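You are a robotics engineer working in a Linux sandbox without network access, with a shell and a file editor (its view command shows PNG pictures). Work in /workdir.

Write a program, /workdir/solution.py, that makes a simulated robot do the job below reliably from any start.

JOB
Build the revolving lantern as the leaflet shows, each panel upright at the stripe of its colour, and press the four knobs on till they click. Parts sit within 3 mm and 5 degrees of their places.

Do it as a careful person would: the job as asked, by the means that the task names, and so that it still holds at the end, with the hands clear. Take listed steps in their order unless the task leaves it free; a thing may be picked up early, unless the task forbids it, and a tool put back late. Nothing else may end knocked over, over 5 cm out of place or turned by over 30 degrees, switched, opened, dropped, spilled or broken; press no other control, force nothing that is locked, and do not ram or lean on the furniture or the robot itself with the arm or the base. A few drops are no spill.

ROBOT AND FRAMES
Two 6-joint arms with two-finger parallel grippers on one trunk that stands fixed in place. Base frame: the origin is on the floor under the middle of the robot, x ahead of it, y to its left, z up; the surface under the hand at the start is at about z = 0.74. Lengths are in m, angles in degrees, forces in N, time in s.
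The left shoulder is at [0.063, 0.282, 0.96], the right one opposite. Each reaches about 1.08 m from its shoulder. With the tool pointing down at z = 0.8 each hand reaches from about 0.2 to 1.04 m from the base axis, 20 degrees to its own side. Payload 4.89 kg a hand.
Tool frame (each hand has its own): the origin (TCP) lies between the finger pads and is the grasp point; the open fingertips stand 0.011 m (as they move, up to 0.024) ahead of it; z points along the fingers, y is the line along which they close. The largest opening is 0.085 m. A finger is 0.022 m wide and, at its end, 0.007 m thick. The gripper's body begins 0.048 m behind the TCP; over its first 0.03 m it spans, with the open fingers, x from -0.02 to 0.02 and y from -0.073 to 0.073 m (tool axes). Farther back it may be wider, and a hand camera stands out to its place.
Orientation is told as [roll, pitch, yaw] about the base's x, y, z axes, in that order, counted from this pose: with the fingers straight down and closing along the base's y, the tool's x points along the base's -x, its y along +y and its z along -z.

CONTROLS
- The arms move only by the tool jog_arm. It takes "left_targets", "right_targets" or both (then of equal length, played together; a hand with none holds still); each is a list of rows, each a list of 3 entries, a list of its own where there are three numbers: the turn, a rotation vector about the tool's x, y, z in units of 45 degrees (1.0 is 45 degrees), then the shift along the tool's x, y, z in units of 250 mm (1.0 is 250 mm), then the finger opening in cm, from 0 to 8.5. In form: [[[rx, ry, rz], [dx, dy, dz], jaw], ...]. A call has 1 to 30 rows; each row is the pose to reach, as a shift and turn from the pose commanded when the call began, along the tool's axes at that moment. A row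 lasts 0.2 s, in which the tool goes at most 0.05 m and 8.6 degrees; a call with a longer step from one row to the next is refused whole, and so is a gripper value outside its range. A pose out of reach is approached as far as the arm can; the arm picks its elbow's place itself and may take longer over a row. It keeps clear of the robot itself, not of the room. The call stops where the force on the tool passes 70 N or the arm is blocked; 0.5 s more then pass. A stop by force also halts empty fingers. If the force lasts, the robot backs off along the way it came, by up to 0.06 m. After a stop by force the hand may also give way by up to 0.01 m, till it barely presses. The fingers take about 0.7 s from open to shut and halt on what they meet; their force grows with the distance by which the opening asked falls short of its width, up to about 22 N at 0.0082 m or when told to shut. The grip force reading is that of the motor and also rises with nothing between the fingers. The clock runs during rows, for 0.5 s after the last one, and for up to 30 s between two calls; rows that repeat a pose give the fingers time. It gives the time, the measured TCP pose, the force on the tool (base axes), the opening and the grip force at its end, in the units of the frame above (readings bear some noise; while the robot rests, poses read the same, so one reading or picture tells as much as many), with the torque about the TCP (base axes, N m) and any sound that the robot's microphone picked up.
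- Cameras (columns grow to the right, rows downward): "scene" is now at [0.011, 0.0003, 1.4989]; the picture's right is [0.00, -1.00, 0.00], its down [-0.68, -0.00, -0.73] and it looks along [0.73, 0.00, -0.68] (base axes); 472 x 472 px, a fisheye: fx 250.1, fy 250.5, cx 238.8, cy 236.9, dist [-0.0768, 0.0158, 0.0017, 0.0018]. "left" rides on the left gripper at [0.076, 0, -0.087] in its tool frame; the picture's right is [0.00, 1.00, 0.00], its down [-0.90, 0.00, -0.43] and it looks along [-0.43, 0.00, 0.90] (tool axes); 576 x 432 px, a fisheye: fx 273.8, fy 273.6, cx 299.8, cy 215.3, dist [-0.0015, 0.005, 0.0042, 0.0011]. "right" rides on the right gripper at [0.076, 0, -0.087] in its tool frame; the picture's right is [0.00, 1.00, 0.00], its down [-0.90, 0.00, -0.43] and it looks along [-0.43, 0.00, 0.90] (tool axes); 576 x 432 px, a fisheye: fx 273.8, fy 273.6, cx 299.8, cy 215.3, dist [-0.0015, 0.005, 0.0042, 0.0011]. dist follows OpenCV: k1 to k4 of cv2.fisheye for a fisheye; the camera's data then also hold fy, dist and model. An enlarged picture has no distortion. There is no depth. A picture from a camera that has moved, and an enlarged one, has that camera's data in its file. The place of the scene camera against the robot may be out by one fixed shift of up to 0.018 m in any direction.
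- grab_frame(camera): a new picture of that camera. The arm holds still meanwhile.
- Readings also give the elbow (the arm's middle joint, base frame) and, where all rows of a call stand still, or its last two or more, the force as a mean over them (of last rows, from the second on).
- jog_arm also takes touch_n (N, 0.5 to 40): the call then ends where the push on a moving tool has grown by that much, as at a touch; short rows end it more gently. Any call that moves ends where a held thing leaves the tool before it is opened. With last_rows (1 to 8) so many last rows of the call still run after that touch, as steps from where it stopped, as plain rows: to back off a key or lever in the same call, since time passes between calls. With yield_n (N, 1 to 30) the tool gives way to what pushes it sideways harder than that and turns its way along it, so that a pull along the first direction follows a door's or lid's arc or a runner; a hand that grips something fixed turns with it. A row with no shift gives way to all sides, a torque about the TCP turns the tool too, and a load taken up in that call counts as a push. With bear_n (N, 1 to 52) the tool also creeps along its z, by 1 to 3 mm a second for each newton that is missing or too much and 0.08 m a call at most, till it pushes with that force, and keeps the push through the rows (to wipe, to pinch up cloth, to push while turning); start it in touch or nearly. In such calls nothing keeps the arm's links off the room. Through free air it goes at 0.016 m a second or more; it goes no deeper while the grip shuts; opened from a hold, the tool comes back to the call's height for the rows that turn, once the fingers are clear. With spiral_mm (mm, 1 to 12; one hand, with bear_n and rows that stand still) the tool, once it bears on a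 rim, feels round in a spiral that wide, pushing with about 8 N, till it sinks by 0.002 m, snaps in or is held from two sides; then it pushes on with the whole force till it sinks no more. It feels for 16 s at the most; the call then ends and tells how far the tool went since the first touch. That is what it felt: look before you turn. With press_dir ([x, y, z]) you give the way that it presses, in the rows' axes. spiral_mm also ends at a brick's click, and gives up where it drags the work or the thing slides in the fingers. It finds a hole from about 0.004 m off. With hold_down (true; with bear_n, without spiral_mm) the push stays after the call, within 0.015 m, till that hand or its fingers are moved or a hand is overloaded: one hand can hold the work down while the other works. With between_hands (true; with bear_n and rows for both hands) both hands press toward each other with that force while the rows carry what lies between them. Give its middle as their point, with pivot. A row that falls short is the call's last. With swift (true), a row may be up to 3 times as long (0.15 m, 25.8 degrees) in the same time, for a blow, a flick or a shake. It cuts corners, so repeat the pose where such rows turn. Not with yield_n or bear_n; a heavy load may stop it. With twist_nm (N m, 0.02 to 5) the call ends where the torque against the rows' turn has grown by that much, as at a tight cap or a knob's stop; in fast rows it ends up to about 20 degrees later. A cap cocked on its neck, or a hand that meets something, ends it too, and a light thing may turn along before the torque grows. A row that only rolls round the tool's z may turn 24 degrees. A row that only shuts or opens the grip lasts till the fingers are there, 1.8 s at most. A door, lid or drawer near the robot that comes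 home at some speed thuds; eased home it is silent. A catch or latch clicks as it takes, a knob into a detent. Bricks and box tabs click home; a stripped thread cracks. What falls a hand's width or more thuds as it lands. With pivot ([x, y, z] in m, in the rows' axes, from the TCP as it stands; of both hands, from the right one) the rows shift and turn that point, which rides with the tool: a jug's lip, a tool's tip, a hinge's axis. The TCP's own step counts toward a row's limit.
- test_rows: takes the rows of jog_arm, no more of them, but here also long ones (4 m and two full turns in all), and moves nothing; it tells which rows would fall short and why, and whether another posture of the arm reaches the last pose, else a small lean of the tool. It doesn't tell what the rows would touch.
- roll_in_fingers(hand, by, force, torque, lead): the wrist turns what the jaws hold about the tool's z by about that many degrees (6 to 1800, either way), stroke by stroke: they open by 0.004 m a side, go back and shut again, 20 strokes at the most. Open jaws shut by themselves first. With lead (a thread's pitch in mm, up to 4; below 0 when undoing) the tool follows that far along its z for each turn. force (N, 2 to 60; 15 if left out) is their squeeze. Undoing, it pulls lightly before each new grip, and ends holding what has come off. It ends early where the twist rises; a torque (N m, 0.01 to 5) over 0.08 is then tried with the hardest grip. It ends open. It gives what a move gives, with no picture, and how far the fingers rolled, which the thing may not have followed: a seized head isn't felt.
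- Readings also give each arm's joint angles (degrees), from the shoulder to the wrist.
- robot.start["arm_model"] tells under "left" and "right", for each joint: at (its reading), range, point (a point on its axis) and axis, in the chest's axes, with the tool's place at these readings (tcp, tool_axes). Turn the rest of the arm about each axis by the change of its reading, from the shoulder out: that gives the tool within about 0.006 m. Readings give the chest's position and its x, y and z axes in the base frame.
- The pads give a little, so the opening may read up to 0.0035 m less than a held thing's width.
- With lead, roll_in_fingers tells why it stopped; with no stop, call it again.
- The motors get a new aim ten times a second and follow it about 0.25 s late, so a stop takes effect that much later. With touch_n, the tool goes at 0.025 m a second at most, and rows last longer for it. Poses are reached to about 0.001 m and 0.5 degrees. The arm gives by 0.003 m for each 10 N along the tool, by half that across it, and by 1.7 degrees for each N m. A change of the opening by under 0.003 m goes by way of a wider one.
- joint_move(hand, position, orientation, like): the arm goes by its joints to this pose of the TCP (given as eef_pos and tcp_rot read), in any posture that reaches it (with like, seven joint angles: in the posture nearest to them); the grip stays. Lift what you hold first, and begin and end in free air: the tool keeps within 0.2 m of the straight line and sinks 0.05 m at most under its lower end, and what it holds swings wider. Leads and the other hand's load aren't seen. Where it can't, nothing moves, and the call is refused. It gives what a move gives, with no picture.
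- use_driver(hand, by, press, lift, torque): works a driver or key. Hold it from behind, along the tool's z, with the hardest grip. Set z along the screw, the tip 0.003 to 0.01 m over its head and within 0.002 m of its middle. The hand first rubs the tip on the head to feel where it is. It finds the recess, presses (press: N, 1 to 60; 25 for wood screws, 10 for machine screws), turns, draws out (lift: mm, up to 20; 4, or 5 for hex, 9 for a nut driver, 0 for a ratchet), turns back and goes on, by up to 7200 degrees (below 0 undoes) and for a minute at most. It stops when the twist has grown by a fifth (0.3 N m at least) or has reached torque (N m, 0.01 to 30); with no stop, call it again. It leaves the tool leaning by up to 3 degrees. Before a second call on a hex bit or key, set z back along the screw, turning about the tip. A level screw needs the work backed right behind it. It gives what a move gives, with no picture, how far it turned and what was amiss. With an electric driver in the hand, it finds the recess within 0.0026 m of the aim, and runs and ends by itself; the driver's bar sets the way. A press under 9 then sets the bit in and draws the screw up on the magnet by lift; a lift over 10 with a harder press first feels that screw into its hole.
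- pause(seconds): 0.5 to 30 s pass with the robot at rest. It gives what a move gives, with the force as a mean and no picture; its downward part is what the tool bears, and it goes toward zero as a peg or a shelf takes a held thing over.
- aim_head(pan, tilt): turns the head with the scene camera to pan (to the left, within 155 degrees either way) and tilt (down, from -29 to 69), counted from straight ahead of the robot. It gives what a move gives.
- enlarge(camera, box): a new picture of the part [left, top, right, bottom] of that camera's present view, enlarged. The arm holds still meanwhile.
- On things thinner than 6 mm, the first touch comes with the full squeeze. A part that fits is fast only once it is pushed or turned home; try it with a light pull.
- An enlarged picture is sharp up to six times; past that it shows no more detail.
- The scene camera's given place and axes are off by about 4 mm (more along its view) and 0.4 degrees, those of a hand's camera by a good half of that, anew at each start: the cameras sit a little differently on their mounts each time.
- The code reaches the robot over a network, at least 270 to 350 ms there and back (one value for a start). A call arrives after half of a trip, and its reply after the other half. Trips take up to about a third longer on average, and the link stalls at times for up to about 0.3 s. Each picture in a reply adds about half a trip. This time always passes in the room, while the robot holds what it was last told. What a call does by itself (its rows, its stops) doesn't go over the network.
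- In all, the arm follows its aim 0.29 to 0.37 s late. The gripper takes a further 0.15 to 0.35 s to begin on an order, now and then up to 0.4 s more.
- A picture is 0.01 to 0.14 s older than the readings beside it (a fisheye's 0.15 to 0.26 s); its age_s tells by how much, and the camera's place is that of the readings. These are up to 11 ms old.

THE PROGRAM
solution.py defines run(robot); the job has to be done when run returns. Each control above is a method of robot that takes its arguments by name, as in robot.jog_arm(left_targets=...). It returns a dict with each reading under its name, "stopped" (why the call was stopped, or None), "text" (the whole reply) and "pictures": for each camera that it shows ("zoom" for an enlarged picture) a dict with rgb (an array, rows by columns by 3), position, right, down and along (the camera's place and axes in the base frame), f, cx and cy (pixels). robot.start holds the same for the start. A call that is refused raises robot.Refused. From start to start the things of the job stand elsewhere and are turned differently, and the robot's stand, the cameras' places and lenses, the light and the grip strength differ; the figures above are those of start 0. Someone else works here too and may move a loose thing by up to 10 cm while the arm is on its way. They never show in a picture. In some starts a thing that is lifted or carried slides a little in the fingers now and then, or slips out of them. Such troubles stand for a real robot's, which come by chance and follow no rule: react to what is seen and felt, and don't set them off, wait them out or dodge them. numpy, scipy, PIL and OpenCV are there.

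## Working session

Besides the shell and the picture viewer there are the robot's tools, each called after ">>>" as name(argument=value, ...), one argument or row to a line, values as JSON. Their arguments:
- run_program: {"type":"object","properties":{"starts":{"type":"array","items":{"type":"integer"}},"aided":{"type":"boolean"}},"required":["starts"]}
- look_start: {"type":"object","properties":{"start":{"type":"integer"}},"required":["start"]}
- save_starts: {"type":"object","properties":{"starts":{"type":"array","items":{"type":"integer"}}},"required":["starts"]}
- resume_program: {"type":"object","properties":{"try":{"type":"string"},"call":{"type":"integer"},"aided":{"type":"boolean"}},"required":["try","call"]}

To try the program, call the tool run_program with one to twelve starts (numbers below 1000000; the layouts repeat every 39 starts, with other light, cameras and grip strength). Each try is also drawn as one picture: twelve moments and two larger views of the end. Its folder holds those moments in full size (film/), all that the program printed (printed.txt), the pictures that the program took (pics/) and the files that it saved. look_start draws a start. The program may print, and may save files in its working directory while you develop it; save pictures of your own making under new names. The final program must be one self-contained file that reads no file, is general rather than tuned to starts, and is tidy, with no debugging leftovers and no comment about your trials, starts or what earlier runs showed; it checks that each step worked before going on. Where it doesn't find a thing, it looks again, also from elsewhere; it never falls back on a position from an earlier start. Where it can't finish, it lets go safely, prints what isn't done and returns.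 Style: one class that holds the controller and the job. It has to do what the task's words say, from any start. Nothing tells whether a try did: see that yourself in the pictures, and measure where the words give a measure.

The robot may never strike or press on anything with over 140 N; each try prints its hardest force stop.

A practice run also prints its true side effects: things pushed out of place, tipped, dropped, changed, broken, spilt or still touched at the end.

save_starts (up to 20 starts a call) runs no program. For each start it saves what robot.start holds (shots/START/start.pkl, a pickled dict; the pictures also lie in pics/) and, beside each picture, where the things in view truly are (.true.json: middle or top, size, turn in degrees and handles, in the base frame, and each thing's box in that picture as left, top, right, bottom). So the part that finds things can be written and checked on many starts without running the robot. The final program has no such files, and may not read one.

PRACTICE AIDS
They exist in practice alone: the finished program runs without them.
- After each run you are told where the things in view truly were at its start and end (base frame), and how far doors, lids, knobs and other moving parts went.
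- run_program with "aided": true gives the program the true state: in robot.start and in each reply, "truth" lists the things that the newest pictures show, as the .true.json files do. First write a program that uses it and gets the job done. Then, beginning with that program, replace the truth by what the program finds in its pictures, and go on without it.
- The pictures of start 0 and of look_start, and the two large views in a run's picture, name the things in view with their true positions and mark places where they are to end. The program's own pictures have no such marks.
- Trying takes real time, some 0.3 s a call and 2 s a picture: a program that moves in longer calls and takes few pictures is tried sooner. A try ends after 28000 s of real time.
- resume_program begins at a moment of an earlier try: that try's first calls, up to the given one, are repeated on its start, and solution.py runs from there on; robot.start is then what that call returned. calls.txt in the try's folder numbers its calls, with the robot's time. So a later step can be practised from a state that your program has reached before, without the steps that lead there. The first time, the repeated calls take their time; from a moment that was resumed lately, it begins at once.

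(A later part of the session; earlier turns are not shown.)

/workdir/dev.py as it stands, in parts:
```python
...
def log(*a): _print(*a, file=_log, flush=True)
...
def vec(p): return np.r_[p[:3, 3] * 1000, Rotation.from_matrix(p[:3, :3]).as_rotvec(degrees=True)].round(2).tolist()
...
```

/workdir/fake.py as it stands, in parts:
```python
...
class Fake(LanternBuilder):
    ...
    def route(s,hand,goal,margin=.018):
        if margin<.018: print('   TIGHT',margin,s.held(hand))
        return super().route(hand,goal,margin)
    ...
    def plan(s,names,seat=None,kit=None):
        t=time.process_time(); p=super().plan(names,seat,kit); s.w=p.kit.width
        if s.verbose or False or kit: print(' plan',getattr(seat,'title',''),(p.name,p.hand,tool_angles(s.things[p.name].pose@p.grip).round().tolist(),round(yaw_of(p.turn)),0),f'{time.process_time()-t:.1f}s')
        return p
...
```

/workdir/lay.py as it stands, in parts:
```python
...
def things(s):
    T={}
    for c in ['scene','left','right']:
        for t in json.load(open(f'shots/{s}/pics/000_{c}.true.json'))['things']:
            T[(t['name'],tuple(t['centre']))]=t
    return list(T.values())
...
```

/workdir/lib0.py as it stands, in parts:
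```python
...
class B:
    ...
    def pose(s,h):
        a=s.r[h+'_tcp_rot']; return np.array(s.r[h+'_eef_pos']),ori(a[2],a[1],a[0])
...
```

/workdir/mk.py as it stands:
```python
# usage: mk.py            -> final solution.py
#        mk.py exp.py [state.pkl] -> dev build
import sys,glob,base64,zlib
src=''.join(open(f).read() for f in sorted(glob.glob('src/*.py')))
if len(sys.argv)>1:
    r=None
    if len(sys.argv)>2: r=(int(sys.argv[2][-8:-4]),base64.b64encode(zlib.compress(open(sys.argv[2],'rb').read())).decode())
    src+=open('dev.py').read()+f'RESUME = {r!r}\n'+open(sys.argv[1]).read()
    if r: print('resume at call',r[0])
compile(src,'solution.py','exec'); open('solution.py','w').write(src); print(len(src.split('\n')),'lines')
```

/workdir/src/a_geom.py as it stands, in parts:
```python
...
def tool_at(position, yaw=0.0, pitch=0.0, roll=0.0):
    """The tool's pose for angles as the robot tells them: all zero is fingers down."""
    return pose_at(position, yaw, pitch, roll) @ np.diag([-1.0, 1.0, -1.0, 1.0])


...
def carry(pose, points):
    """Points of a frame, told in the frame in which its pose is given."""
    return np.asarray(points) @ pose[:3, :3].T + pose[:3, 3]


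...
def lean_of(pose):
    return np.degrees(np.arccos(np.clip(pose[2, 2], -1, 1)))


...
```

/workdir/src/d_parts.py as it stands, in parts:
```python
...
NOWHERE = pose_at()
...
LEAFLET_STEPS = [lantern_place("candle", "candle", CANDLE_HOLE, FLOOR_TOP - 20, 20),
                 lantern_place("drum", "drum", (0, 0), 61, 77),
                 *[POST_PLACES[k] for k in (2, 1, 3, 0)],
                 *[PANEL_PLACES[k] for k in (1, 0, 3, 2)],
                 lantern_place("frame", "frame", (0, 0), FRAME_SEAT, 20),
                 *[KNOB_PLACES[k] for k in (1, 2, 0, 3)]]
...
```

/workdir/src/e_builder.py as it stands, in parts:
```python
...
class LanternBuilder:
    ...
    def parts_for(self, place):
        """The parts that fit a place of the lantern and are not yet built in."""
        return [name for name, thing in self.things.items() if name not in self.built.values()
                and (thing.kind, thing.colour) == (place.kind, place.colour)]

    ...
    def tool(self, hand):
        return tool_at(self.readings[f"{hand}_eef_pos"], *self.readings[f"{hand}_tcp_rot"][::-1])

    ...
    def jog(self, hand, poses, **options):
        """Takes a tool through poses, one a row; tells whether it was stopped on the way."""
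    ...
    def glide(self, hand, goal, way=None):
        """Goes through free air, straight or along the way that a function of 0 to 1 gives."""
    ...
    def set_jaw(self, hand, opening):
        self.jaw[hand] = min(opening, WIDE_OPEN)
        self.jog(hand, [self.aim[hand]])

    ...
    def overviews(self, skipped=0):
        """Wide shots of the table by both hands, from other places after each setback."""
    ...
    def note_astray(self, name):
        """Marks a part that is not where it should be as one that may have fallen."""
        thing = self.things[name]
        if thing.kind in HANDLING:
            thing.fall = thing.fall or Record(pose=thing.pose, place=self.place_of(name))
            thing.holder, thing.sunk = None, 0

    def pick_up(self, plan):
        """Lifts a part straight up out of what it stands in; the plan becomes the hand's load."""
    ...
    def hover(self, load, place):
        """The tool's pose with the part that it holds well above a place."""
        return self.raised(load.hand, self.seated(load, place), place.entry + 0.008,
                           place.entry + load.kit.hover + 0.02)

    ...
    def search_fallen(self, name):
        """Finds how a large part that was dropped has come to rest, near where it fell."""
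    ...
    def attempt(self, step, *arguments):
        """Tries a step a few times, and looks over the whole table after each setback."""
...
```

```bash
cd /workdir; grep -v "^  route\|^  fit" runs/049_start7/log.txt | tail -32 | cut -c1-330
```

```text
   j126 t335.9 r n3  p[0.5236, -0.0911, 0.9505] r[-0.1, -40.0, -13.4] F[-0.1, -0.2, -0.8] T[0.01, 0.0, 0.03] g0.0852  
   j129 t339.4 r n3  p[0.5238, -0.0902, 0.9748] r[0.0, -40.0, -13.4] F[-0.7, 0.8, 1.0] T[-0.02, -0.03, 0.01] g0.0852  
   j130 t346.3 r n30  p[0.6616, -0.1053, 0.9932] r[6.6, -12.1, 127.8] F[-0.1, 0.3, -0.1] T[0.03, -0.03, 0.0] g0.0852  
   j131 t349.6 r n12  p[0.6891, -0.1071, 0.9964] r[7.5, -6.5, 156.4] F[0.4, 0.3, 0.4] T[0.02, -0.01, 0.03] g0.0852  
 FOUND panel 0 None [719.4, -148.92, 741.3, 0.72, -89.68, 1.13]
PRINT DRAG 5 (0, -0.04, 0) 0 [ 0.0002 -0.0283 -0.0001] 0
   j134 t363.0 r n30  p[0.657, -0.1476, 0.9685] r[0.6, -0.5, 10.2] F[-0.4, 0.7, 0.8] T[0.02, -0.01, 0.03] g0.0852  
   j135 t365.4 r n7  p[0.6544, -0.1505, 0.9676] r[0.2, -0.1, 0.1] F[0.4, -0.2, -0.6] T[-0.01, 0.03, 0.02] g0.0852  
   j136 t367.7 r n7  p[0.6545, -0.1509, 0.8631] r[0.2, 0.0, 0.1] F[-0.4, -0.6, -0.3] T[0.01, -0.04, -0.01] g0.0852  
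   j137 t369.5 r n1  p[0.6545, -0.1509, 0.8632] r[0.2, -0.1, 0.1] F[0.5, 0.0, 0.0] T[-0.02, -0.02, 0.03] g0.05  
   j138 t371.6 r n6  p[0.6546, -0.1508, 0.7743] r[0.2, -0.1, 0.1] F[-0.4, -0.7, -0.4] T[0.03, 0.02, -0.01] g0.05  
   j139 t374.7 r n15 {'touch_n': 2} p[0.6547, -0.1499, 0.7651] r[0.1, 0.0, 0.1] F[0.7, -0.1, 0.4] T[0.0, 0.01, -0.01] g0.05  STOP stopped in row 11 (right hand): the force on the tool changed by as much as was asked; the commanded pose now 
   j140 t376.2 r n3 {'bear_n': 12} p[0.6548, -0.1501, 0.7647] r[0.1, -0.1, 0.1] F[-2.3, 1.0, 12.8] T[-0.06, 0.1, -0.06] g0.0513  
   j141 t379.6 r n12 {'bear_n': 12} p[0.6555, -0.1122, 0.7645] r[-0.4, -0.2, 0.1] F[0.4, -5.8, 12.4] T[-0.25, 0.09, 0.01] g0.0517  
   j142 t381.0 r n8  p[0.6549, -0.1116, 0.7746] r[0.1, 0.0, 0.1] F[0.9, -0.7, 1.2] T[0.01, 0.1, 0.0] g0.05  STOP stopped in row 4 (right hand): the held thing left the tool; the commanded pose is now the measured one
Traceback (most recent call last):
  File "solution.py", line 2024, in run
    try: experiment(b)
         ~~~~~~~~~~^^^
  File "solution.py", line 2045, in experiment
    b.glide(hand,shifted(b.aim[hand],.14*Z)); b.open_wide(hand); sh=b.look([hand],b.outline([name]))
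    ~~~~~~~^^^^^^^^^^^^^^^^^^^^^^^^^^^^^^^^^
  File "solution.py", line 1052, in glide
    raise RuntimeError(f"the {hand} arm was stopped: {self.readings['stopped']}")
RuntimeError: the right arm was stopped: stopped in row 4 (right hand): the held thing left the tool; the commanded pose is now the measured one

PRINT d,shifted(b.aim[hand],.14*Z)); b.open_wide(hand); sh=b.look([hand],b.outline([name]))
    ~~~~~~~^^^^^^^^^^^^^^^^^^^^^^^^^^^^^^^^^
  File "solution.py", line 1052, in glide
    raise RuntimeError(f"the {hand} arm was stopped: {self.readings['stopped']}")
RuntimeError: the right arm was stopped: stopped in row 4 (right hand): the held thing left the tool; the commanded pose is now the measured one
```

```bash
cd /workdir; cat > xv.py <<'E'
# panels are let go at random points of their real carry; where do they land?
def drop_on_the_way(b,place,rng):
    load=b.plan(b.parts_for(place),place); b.pick_up(load); hand=load.hand
    stops=b.route(hand,b.hover(load,place)); w=np.array([np.linalg.norm((q-p)[:3])+.05 for p,q in zip(stops,stops[1:])]); k=rng.choice(len(w),p=w/w.sum()); u=rng.uniform(.15,1)
    for j in range(k+1):
        p,q=stops[j],stops[j+1]; q=p+u*(q-p) if j==k else q
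        way=lambda s,p=p,q=q: tool_at((p+s*(q-p))[:3],*(p+s*(q-p))[3:]); b.glide(hand,way(1),way)
    log('PRINT DROPPING',load.name,vec(b.things[load.name].pose))
    try: b.jaw[hand]=load.kit.width+.006; b.jog(hand,[b.aim[hand]]*3); b.set_jaw(hand,0)
    except RuntimeError as e: log('PRINT lay',e)
    return load.name
def experiment(b):
    rng=np.random.default_rng(int(b.tool('left')[0,3]*1e6))
    for s in (b.calibrate,b.take_stock,b.bring_rack_in_reach,b.bring_floor_in_reach): b.attempt(s)
    for place in LEAFLET_STEPS[1:6]: b.attempt(b.mount,place)
    for place in LEAFLET_STEPS[6:10]:
        try:
            name=drop_on_the_way(b,place,rng); t=b.things[name]; b.note_astray(name); b.things[name].pose=NOWHERE
            b.search_fallen(name); log('PRINT RESTS',name,carry(t.pose,(0,0,.065)).round(3),'lean',round(lean_of(t.pose)),'normal z',round(abs(t.pose[2,0]),2))
        except RuntimeError as e: log('PRINT lost',e)
        t.fall=None
    b.overviews()
E
python mk.py xv.py
```

```text
2050 lines
```

>>> run_program(
  starts=[2,5,12,18],
)

```text
start 2: the program ran to its end; ended at 1058 s after 437 calls; force stops 0; side effects: none; picture: runs/050_start2/film.png
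truly, at the start (base frame, m): stub candle middle [0.814, -0.276, 0.759], turned -75.0 degrees; picture drum middle [0.913, 0.378, 0.784], turned 153.0 degrees; grooved post middle [0.722, -0.24, 0.836], turned -94.0 degrees; grooved post middle [0.718, -0.292, 0.836], turned -94.0 degrees; grooved post middle [0.715, -0.344, 0.836], turned -94.0 degrees; grooved post middle [0.711, -0.396, 0.836], turned -94.0 degrees; red blossom panel middle [0.944, 0.095, 0.813], turned -101.0 degrees; yellow butterfly panel middle [0.862, 0.11, 0.813], turned -101.0 degrees; green lotus panel middle [0.986, 0.087, 0.813], turned -101.0 degrees; blue moon panel middle [0.903, 0.103, 0.813], turned -101.0 degrees; top frame middle [0.756, -0.593, 0.744], turned -177.0 degrees; corner knob middle [0.741, 0.201, 0.752], turned 96.0 degrees; corner knob middle [0.829, 0.395, 0.752], turned -4.0 degrees; corner knob middle [0.866, 0.225, 0.752], turned -93.0 degrees; corner knob middle [0.81, 0.298, 0.752], turned 173.0 degrees; post block middle [0.717, -0.318, 0.755], turned -94.0 degrees
truly, at the end (base frame, m): stub candle middle [0.814, -0.276, 0.759], turned -75.0 degrees; picture drum middle [0.728, -0.099, 0.847], turned 116.0 degrees; grooved post middle [0.791, -0.031, 0.835], turned -178.0 degrees; grooved post middle [0.661, -0.036, 0.835], turned -88.0 degrees; grooved post middle [0.666, -0.166, 0.835], turned 2.0 degrees; grooved post middle [0.796, -0.16, 0.835], turned 92.0 degrees; red blossom panel middle [0.797, 0.122, 0.813], turned -101.0 degrees; yellow butterfly panel middle [0.725, 0.052, 0.794], turned 60.0 degrees; green lotus panel middle [0.793, -0.096, 0.835], turned -88.0 degrees; blue moon panel middle [0.768, 0.13, 0.813], turned -101.0 degrees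; top frame middle [0.756, -0.593, 0.744], turned -177.0 degrees; corner knob middle [0.715, 0.3, 0.752], turned 96.0 degrees; corner knob middle [0.829, 0.395, 0.752], turned -4.0 degrees; corner knob middle [0.866, 0.225, 0.752], turned -93.0 degrees; corner knob middle [0.81, 0.298, 0.752], turned 173.0 degrees; lantern floor middle [0.728, -0.098, 0.808], turned -88.0 degrees

start 5: the program ran to its end; ended at 1015 s after 410 calls; force stops 0; side effects: none; picture: runs/050_start5/film.png
truly, at the start (base frame, m): stub candle middle [0.901, -0.436, 0.759], turned 57.0 degrees; picture drum middle [1.039, 0.358, 0.784], turned -104.0 degrees; grooved post middle [0.749, -0.194, 0.836], turned -70.0 degrees; grooved post middle [0.766, -0.243, 0.836], turned -70.0 degrees; grooved post middle [0.784, -0.292, 0.836], turned -70.0 degrees; grooved post middle [0.802, -0.341, 0.836], turned -70.0 degrees; red blossom panel middle [0.801, 0.189, 0.813], turned -101.0 degrees; yellow butterfly panel middle [0.719, 0.205, 0.813], turned -101.0 degrees; green lotus panel middle [0.842, 0.18, 0.813], turned -101.0 degrees; blue moon panel middle [0.76, 0.197, 0.813], turned -101.0 degrees; top frame middle [1.018, -0.305, 0.744], turned -173.0 degrees; corner knob middle [0.651, 0.369, 0.752], turned 154.0 degrees; corner knob middle [0.712, 0.384, 0.752], turned -135.0 degrees; corner knob middle [0.753, 0.329, 0.752], turned 19.0 degrees; corner knob middle [0.825, 0.315, 0.752], turned 68.0 degrees; panel block middle [0.784, 0.192, 0.753], turned -101.0 degrees
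truly, at the end (base frame, m): stub candle middle [0.901, -0.436, 0.759], turned 57.0 degrees; picture drum middle [0.746, -0.02, 0.847], turned -145.0 degrees; grooved post middle [0.812, 0.046, 0.835], turned 180.0 degrees; grooved post middle [0.682, 0.046, 0.835], turned -90.0 degrees; grooved post middle [0.681, -0.084, 0.835], turned 0.0 degrees; grooved post middle [0.811, -0.084, 0.835], turned 90.0 degrees; red blossom panel middle [0.71, 0.195, 0.768], turned -145.0 degrees; yellow butterfly panel middle [0.914, -0.06, 0.745], turned -102.0 degrees; green lotus panel middle [0.903, 0.09, 0.757], turned -144.0 degrees; blue moon panel middle [0.953, 0.18, 0.742], turned 18.0 degrees; top frame middle [1.018, -0.305, 0.744], turned -173.0 degrees; corner knob middle [0.651, 0.369, 0.752], turned 154.0 degrees; corner knob middle [0.712, 0.384, 0.752], turned -135.0 degrees; corner knob middle [0.753, 0.329, 0.752], turned 19.0 degrees; corner knob middle [0.825, 0.315, 0.752], turned 68.0 degrees; lantern floor middle [0.746, -0.019, 0.808], turned -90.0 degrees
solution.py:516: RuntimeWarning: overflow encountered in divide
  near = np.exp(-way / np.float32(3 * size * shot.focal))

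start 12: the program ran to its end; ended at 993 s after 396 calls; force stops 0; side effects: none; picture: runs/050_start12/film.png
truly, at the start (base frame, m): stub candle middle [0.824, -0.338, 0.759], turned -102.0 degrees; picture drum middle [0.952, 0.475, 0.784], turned 133.0 degrees; grooved post middle [0.697, -0.125, 0.836], turned -69.0 degrees; grooved post middle [0.715, -0.174, 0.836], turned -69.0 degrees; grooved post middle [0.734, -0.222, 0.836], turned -69.0 degrees; grooved post middle [0.752, -0.271, 0.836], turned -69.0 degrees; red blossom panel middle [0.784, 0.27, 0.813], turned -94.0 degrees; yellow butterfly panel middle [0.701, 0.276, 0.813], turned -94.0 degrees; green lotus panel middle [0.826, 0.267, 0.813], turned -94.0 degrees; blue moon panel middle [0.742, 0.273, 0.813], turned -94.0 degrees; top frame middle [0.899, -0.132, 0.744], turned -95.0 degrees; corner knob middle [0.629, 0.446, 0.752], turned -144.0 degrees; corner knob middle [0.671, 0.494, 0.752], turned -156.0 degrees; corner knob middle [0.926, 0.327, 0.752], turned -72.0 degrees; corner knob middle [0.775, 0.475, 0.752], turned -12.0 degrees; post block middle [0.725, -0.198, 0.755], turned -69.0 degrees
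truly, at the end (base frame, m): stub candle middle [0.824, -0.338, 0.759], turned -102.0 degrees; picture drum middle [0.756, 0.079, 0.847], turned 97.0 degrees; grooved post middle [0.821, 0.147, 0.835], turned -179.0 degrees; grooved post middle [0.69, 0.144, 0.835], turned -89.0 degrees; grooved post middle [0.693, 0.013, 0.835], turned 1.0 degrees; grooved post middle [0.823, 0.016, 0.835], turned 91.0 degrees; red blossom panel middle [0.795, 0.118, 0.829], turned 52.0 degrees; yellow butterfly panel middle [0.774, -0.182, 0.767], turned -154.0 degrees; green lotus panel middle [0.836, 0.268, 0.813], turned -94.0 degrees; blue moon panel middle [0.752, 0.272, 0.813], turned -94.0 degrees; top frame middle [0.899, -0.132, 0.744], turned -95.0 degrees; corner knob middle [0.629, 0.446, 0.752], turned -144.0 degrees; corner knob middle [0.671, 0.494, 0.752], turned -156.0 degrees; corner knob middle [0.926, 0.327, 0.752], turned -72.0 degrees; corner knob middle [0.775, 0.475, 0.752], turned -12.0 degrees; post block middle [0.725, -0.198, 0.755], turned -69.0 degrees

start 18: the program ran to its end; ended at 1086 s after 449 calls; force stops 0; side effects: lantern blue on the floor; picture: runs/050_start18/film.png
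truly, at the start (base frame, m): stub candle middle [0.868, -0.484, 0.759], turned 153.0 degrees; picture drum middle [0.98, 0.424, 0.784], turned 37.0 degrees; grooved post middle [0.686, -0.171, 0.836], turned -79.0 degrees; grooved post middle [0.697, -0.222, 0.836], turned -79.0 degrees; grooved post middle [0.707, -0.273, 0.836], turned -79.0 degrees; grooved post middle [0.717, -0.324, 0.836], turned -79.0 degrees; red blossom panel middle [0.912, 0.24, 0.813], turned -84.0 degrees; yellow butterfly panel middle [0.829, 0.231, 0.813], turned -84.0 degrees; green lotus panel middle [0.954, 0.245, 0.813], turned -84.0 degrees; blue moon panel middle [0.87, 0.235, 0.813], turned -84.0 degrees; top frame middle [0.924, -0.295, 0.744], turned -30.0 degrees; corner knob middle [0.75, 0.283, 0.752], turned -9.0 degrees; corner knob middle [0.665, 0.312, 0.752], turned 58.0 degrees; corner knob middle [0.848, 0.358, 0.752], turned -59.0 degrees; corner knob middle [0.783, 0.367, 0.752], turned 17.0 degrees; post block middle [0.702, -0.248, 0.755], turned -79.0 degrees
truly, at the end (base frame, m): stub candle middle [0.868, -0.484, 0.759], turned 153.0 degrees; picture drum middle [0.766, 0.03, 0.847], turned 17.0 degrees; grooved post middle [0.83, 0.096, 0.835], turned -179.0 degrees; grooved post middle [0.701, 0.092, 0.836], turned -89.0 degrees; grooved post middle [0.702, -0.035, 0.835], turned 1.0 degrees; grooved post middle [0.833, -0.033, 0.835], turned 91.0 degrees; red blossom panel middle [0.828, 0.223, 0.822], turned -85.0 degrees; yellow butterfly panel middle [0.709, 0.124, 0.798], turned -94.0 degrees; green lotus panel middle [0.769, 0.525, 0.742], turned 1.0 degrees; blue moon panel middle [0.285, 0.294, 0.002], turned 155.0 degrees; top frame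 middle [0.924, -0.295, 0.744], turned -30.0 degrees; corner knob middle [0.685, 0.41, 0.752], turned 10.0 degrees; corner knob middle [0.665, 0.312, 0.752], turned 58.0 degrees; corner knob middle [0.848, 0.358, 0.752], turned -59.0 degrees; corner knob middle [0.783, 0.367, 0.752], turned 17.0 degrees; post block middle [0.702, -0.248, 0.755], turned -78.0 degrees
solution.py:516: RuntimeWarning: overflow encountered in divide
  near = np.exp(-way / np.float32(3 * size * shot.focal))
```

```bash
cd /workdir; for k in 2 5 12 18; do echo "# $k"; grep "DROPPING\|RESTS\|lost" runs/050_start$k/log.txt | cut -c7-120; done; python - <<'E'
import glob,cv2,numpy as np
ims=[]
for k in (2,5,12,18):
    f=sorted(glob.glob(f'runs/050_start{k}/pics/*_zoom.png'),key=lambda x:int(x.split('/')[-1].split('_')[0]))
    ims.append(cv2.resize(cv2.imread(f[-3]),(480,480)))
cv2.imwrite('v.jpg',np.vstack([np.hstack(ims[:2]),np.hstack(ims[2:])]),[1,88])
E
```

```text
# 2
DROPPING panel 1 [762.88, 130.09, 863.72, 0.38, -0.24, -11.1]
RESTS panel 1 [0.756 0.132 0.812] lean 7 normal z 0.12
DROPPING panel 3 [794.13, -96.28, 950.99, -0.0, 0.1, 2.13]
RESTS panel 3 [ 0.793 -0.096  0.834] lean 0 normal z 0.01
DROPPING panel 0 [731.09, -83.53, 962.44, -0.03, 0.15, -67.88]
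RESTS panel 0 [0.724 0.056 0.788] lean 25 normal z 0.43
lost something is in the way of panel 2
# 5
DROPPING panel 1 [746.99, 54.05, 962.61, -0.08, -0.08, -86.7]
lost panel 1 is not in sight
DROPPING panel 3 [832.69, 150.56, 966.74, -0.1, 0.04, -43.6]
RESTS panel 3 [0.903 0.088 0.755] lean 76 normal z 0.97
DROPPING panel 0 [740.49, -33.54, 962.76, 0.07, 0.08, -76.58]
RESTS panel 0 [ 0.909 -0.065  0.752] lean 93 normal z 0.99
DROPPING panel 2 [750.96, 134.83, 962.64, -0.1, -0.41, -55.13]
RESTS panel 2 [0.709 0.195 0.767] lean 90 normal z 1.0
# 12
DROPPING panel 1 [747.54, 272.28, 903.08, 0.11, 0.2, -4.0]
RESTS panel 1 [0.753 0.272 0.811] lean 6 normal z 0.11
DROPPING panel 3 [830.71, 267.09, 882.76, 0.2, -0.11, -3.7]
RESTS panel 3 [0.837 0.268 0.811] lean 6 normal z 0.11
DROPPING panel 0 [754.95, 41.13, 961.54, -0.08, 0.07, -80.4]
RESTS panel 0 [ 0.775 -0.182  0.766] lean 87 normal z 0.97
DROPPING panel 2 [704.91, 126.2, 961.08, 0.17, -0.07, -138.4]
RESTS panel 2 [0.795 0.119 0.827] lean 90 normal z 0.26
# 18
DROPPING panel 1 [765.76, 98.0, 959.86, 0.08, 0.23, 88.9]
lost panel 1 is not in sight
DROPPING panel 3 [847.81, 111.76, 959.95, -0.3, -0.01, 2.7]
RESTS panel 3 [ 0.641 -0.147  0.93 ] lean 1 normal z 0.0
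DROPPING panel 0 [761.84, 73.55, 960.92, -0.28, 0.09, 54.06]
RESTS panel 0 [0.71  0.124 0.796] lean 90 normal z 0.35
DROPPING panel 2 [829.88, 233.0, 887.52, 0.21, -0.19, 5.56]
RESTS panel 2 [0.828 0.223 0.82 ] lean 10 normal z 0.05
```

View /workdir/v.jpg

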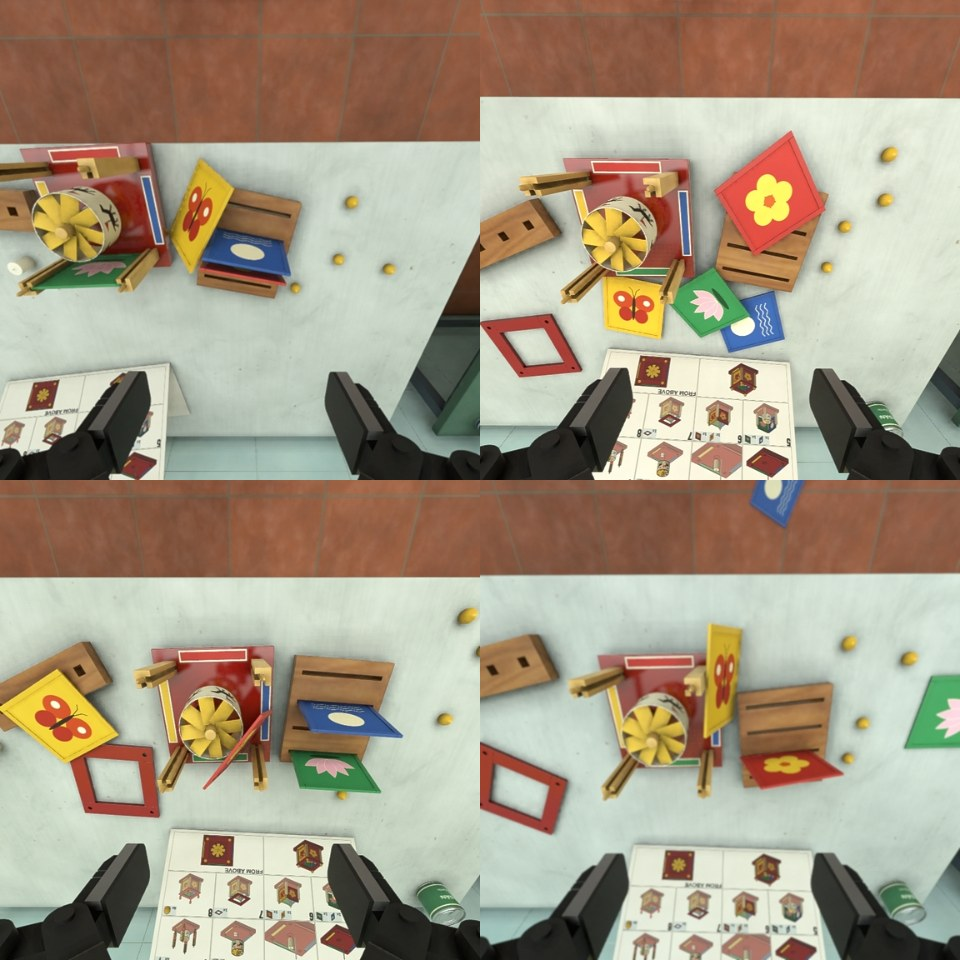

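```bash
cd /workdir && grep -n "distanceTransform" -B25 -A20 src/c_vision.py | head -120; cat mk.py; cat ed.py
```

```text
69-            row, column = 50 + np.rint(offset / cell).astype(int)
70-            sums[colour] += layers[z, colour][row:row + len(xs), column:column + len(ys)]
71-        score = np.prod([sums[c] / colours.count(c) for c in sums], axis=0) ** (1 / len(sums))
72-        best_yaw[score > best] = yaw
73-        best = np.maximum(best, score)
74-    best = cv2.GaussianBlur(best, (0, 0), 0.8)
75-    found = []
76-    for _ in range(count):
77-        peak = np.unravel_index(best.argmax(), best.shape)
78-        found.append((best[peak], pose_at(grid[peak], wrap(best_yaw[peak], form.period or 360))))
79-        best[np.linalg.norm(grid - grid[peak], axis=-1) < form.skeleton[:, :2].max() + 0.008] = 0
80-    return found
81-
82-
83-def search_space(form, shots, signs, start, height, solids, count):
84-    """The best few poses, of any lean, for a shape that has fallen from a pose among solids.
85-
86-    Each shot has a map of signs: above zero where it shows the shape, below where it cannot be.
87-    """
88-    random = np.random.default_rng(0)
89-    points = 0.93 * random.permutation(form.skeleton - form.middle)[:48]
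90-    top = np.clip(carry(start, form.middle)[2] - height, 0.12, 0.22)
91-    spots = random.uniform((-0.2, -0.2, 0), (0.2, 0.2, top), (30000, 3)) + (*start[:2, 3], height)
92-    poses = nudge(np.c_[spots, random.normal(0, (0.8, 0.8, 0.3), spots.shape)])[:, None]
93-    poses = poses @ pose_at(yaw=yaw_of(start))
94:    ways = [cv2.distanceTransform(np.uint8(sign < 0.2), cv2.DIST_L2, 3) for sign in signs]
95-    for size in np.geomspace(0.04, 0.001, 28):
96-        placings = points @ poses[..., :3, :3].swapaxes(-1, -2) + poses[..., None, :3, 3]
97-        scores = 0
98-        for shot, sign, way in zip(shots, signs, ways):
99-            near = np.exp(-way / np.float32(3 * size * shot.focal))
100-            merit = 0.6 * near + (1 - near) * np.minimum(sign, 0)
101-            scores += sample(merit, project(shot, placings)).mean(-1) / len(shots)
102-        sunk = -distance(placings.reshape(-1, 3), solids).reshape(placings.shape[:-1])
103-        scores -= 20 * np.maximum(height - placings[..., 2].min(-1), 0)
104-        scores -= 60 * np.maximum(sunk, 0).mean(-1)
105-        scores -= 0.3 * np.maximum(1.2 - (poses[..., :3, :3] * start[:3, :3]).sum((-1, -2)), 0)
106-        order = np.argsort(-scores.max(1))[:100]
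107-        best = poses[order, scores[order].argmax(1)]
108-        steps = random.normal(0, 0.6 * size, (len(best), 24, 6)) / np.repeat([1, points.max()], 3)
109-        steps[:, 0] = 0
110-        poses = best[:, None] @ nudge(steps.reshape(-1, 6)).reshape(len(best), -1, 4, 4)
111-    found = []
112-    for pose in best @ pose_at(-form.middle):
113-        if all(gap_between(pose, other) > 0.012 for other in found):
114-            found.append(pose)
# usage: mk.py            -> final solution.py
#        mk.py exp.py [state.pkl] -> dev build
import sys,glob,base64,zlib
src=''.join(open(f).read() for f in sorted(glob.glob('src/*.py')))
if len(sys.argv)>1:
    r=None
    if len(sys.argv)>2: r=(int(sys.argv[2][-8:-4]),base64.b64encode(zlib.compress(open(sys.argv[2],'rb').read())).decode())
    src+=open('dev.py').read()+f'RESUME = {r!r}\n'+open(sys.argv[1]).read()
    if r: print('resume at call',r[0])
compile(src,'solution.py','exec'); open('solution.py','w').write(src); print(len(src.split('\n')),'lines')
def sub(f,a,b,n=1):
    s=open(f).read(); assert s.count(a)>=1,(f,a); s=s.replace(a,b) if n==0 else s.replace(a,b,n); open(f,'w').write(s)
def cut(f,a,b,new):
    """replace from a up to (not including) b"""
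    s=open(f).read(); i=s.index(a); j=s.index(b,i) if b else len(s); open(f,'w').write(s[:i]+new+s[j:])
A,B,C,D,E='src/a_geom.py','src/b_shapes.py','src/c_vision.py','src/d_parts.py','src/e_builder.py'
```

```bash
cd /workdir && for f in a_geom b_shapes c_vision d_parts e_builder; do diff bak/s4/$f.py src/$f.py; done; ls bak
```

```text
52,53c52,56
<     """How a small part that lies is held from above: across if there is room, else at any yaw."""
<     kit = handling(width, [3], 8, range(0, 360, 15), margin=5, tilts=TILTS[:9])
---
>     """How a small part that lies is held from above.
> 
>     That is across its middle if there is room, else at any yaw and with the edge of the pads.
>     """
>     kit = handling(width, [3], 8, range(0, 360, 15), ((0, 0), (-6, 0), (6, 0)), 5, tilts=TILTS[:9])
56c59
<         grip.effort += 3 * abs(np.sin(np.radians(grip.yaw)))
---
>         grip.effort += 3 * abs(np.sin(np.radians(grip.yaw))) + abs(grip.style[1]) / 6
final_v1.py
final_v2.py
s2
s3
s4
src_0210
src_a
```

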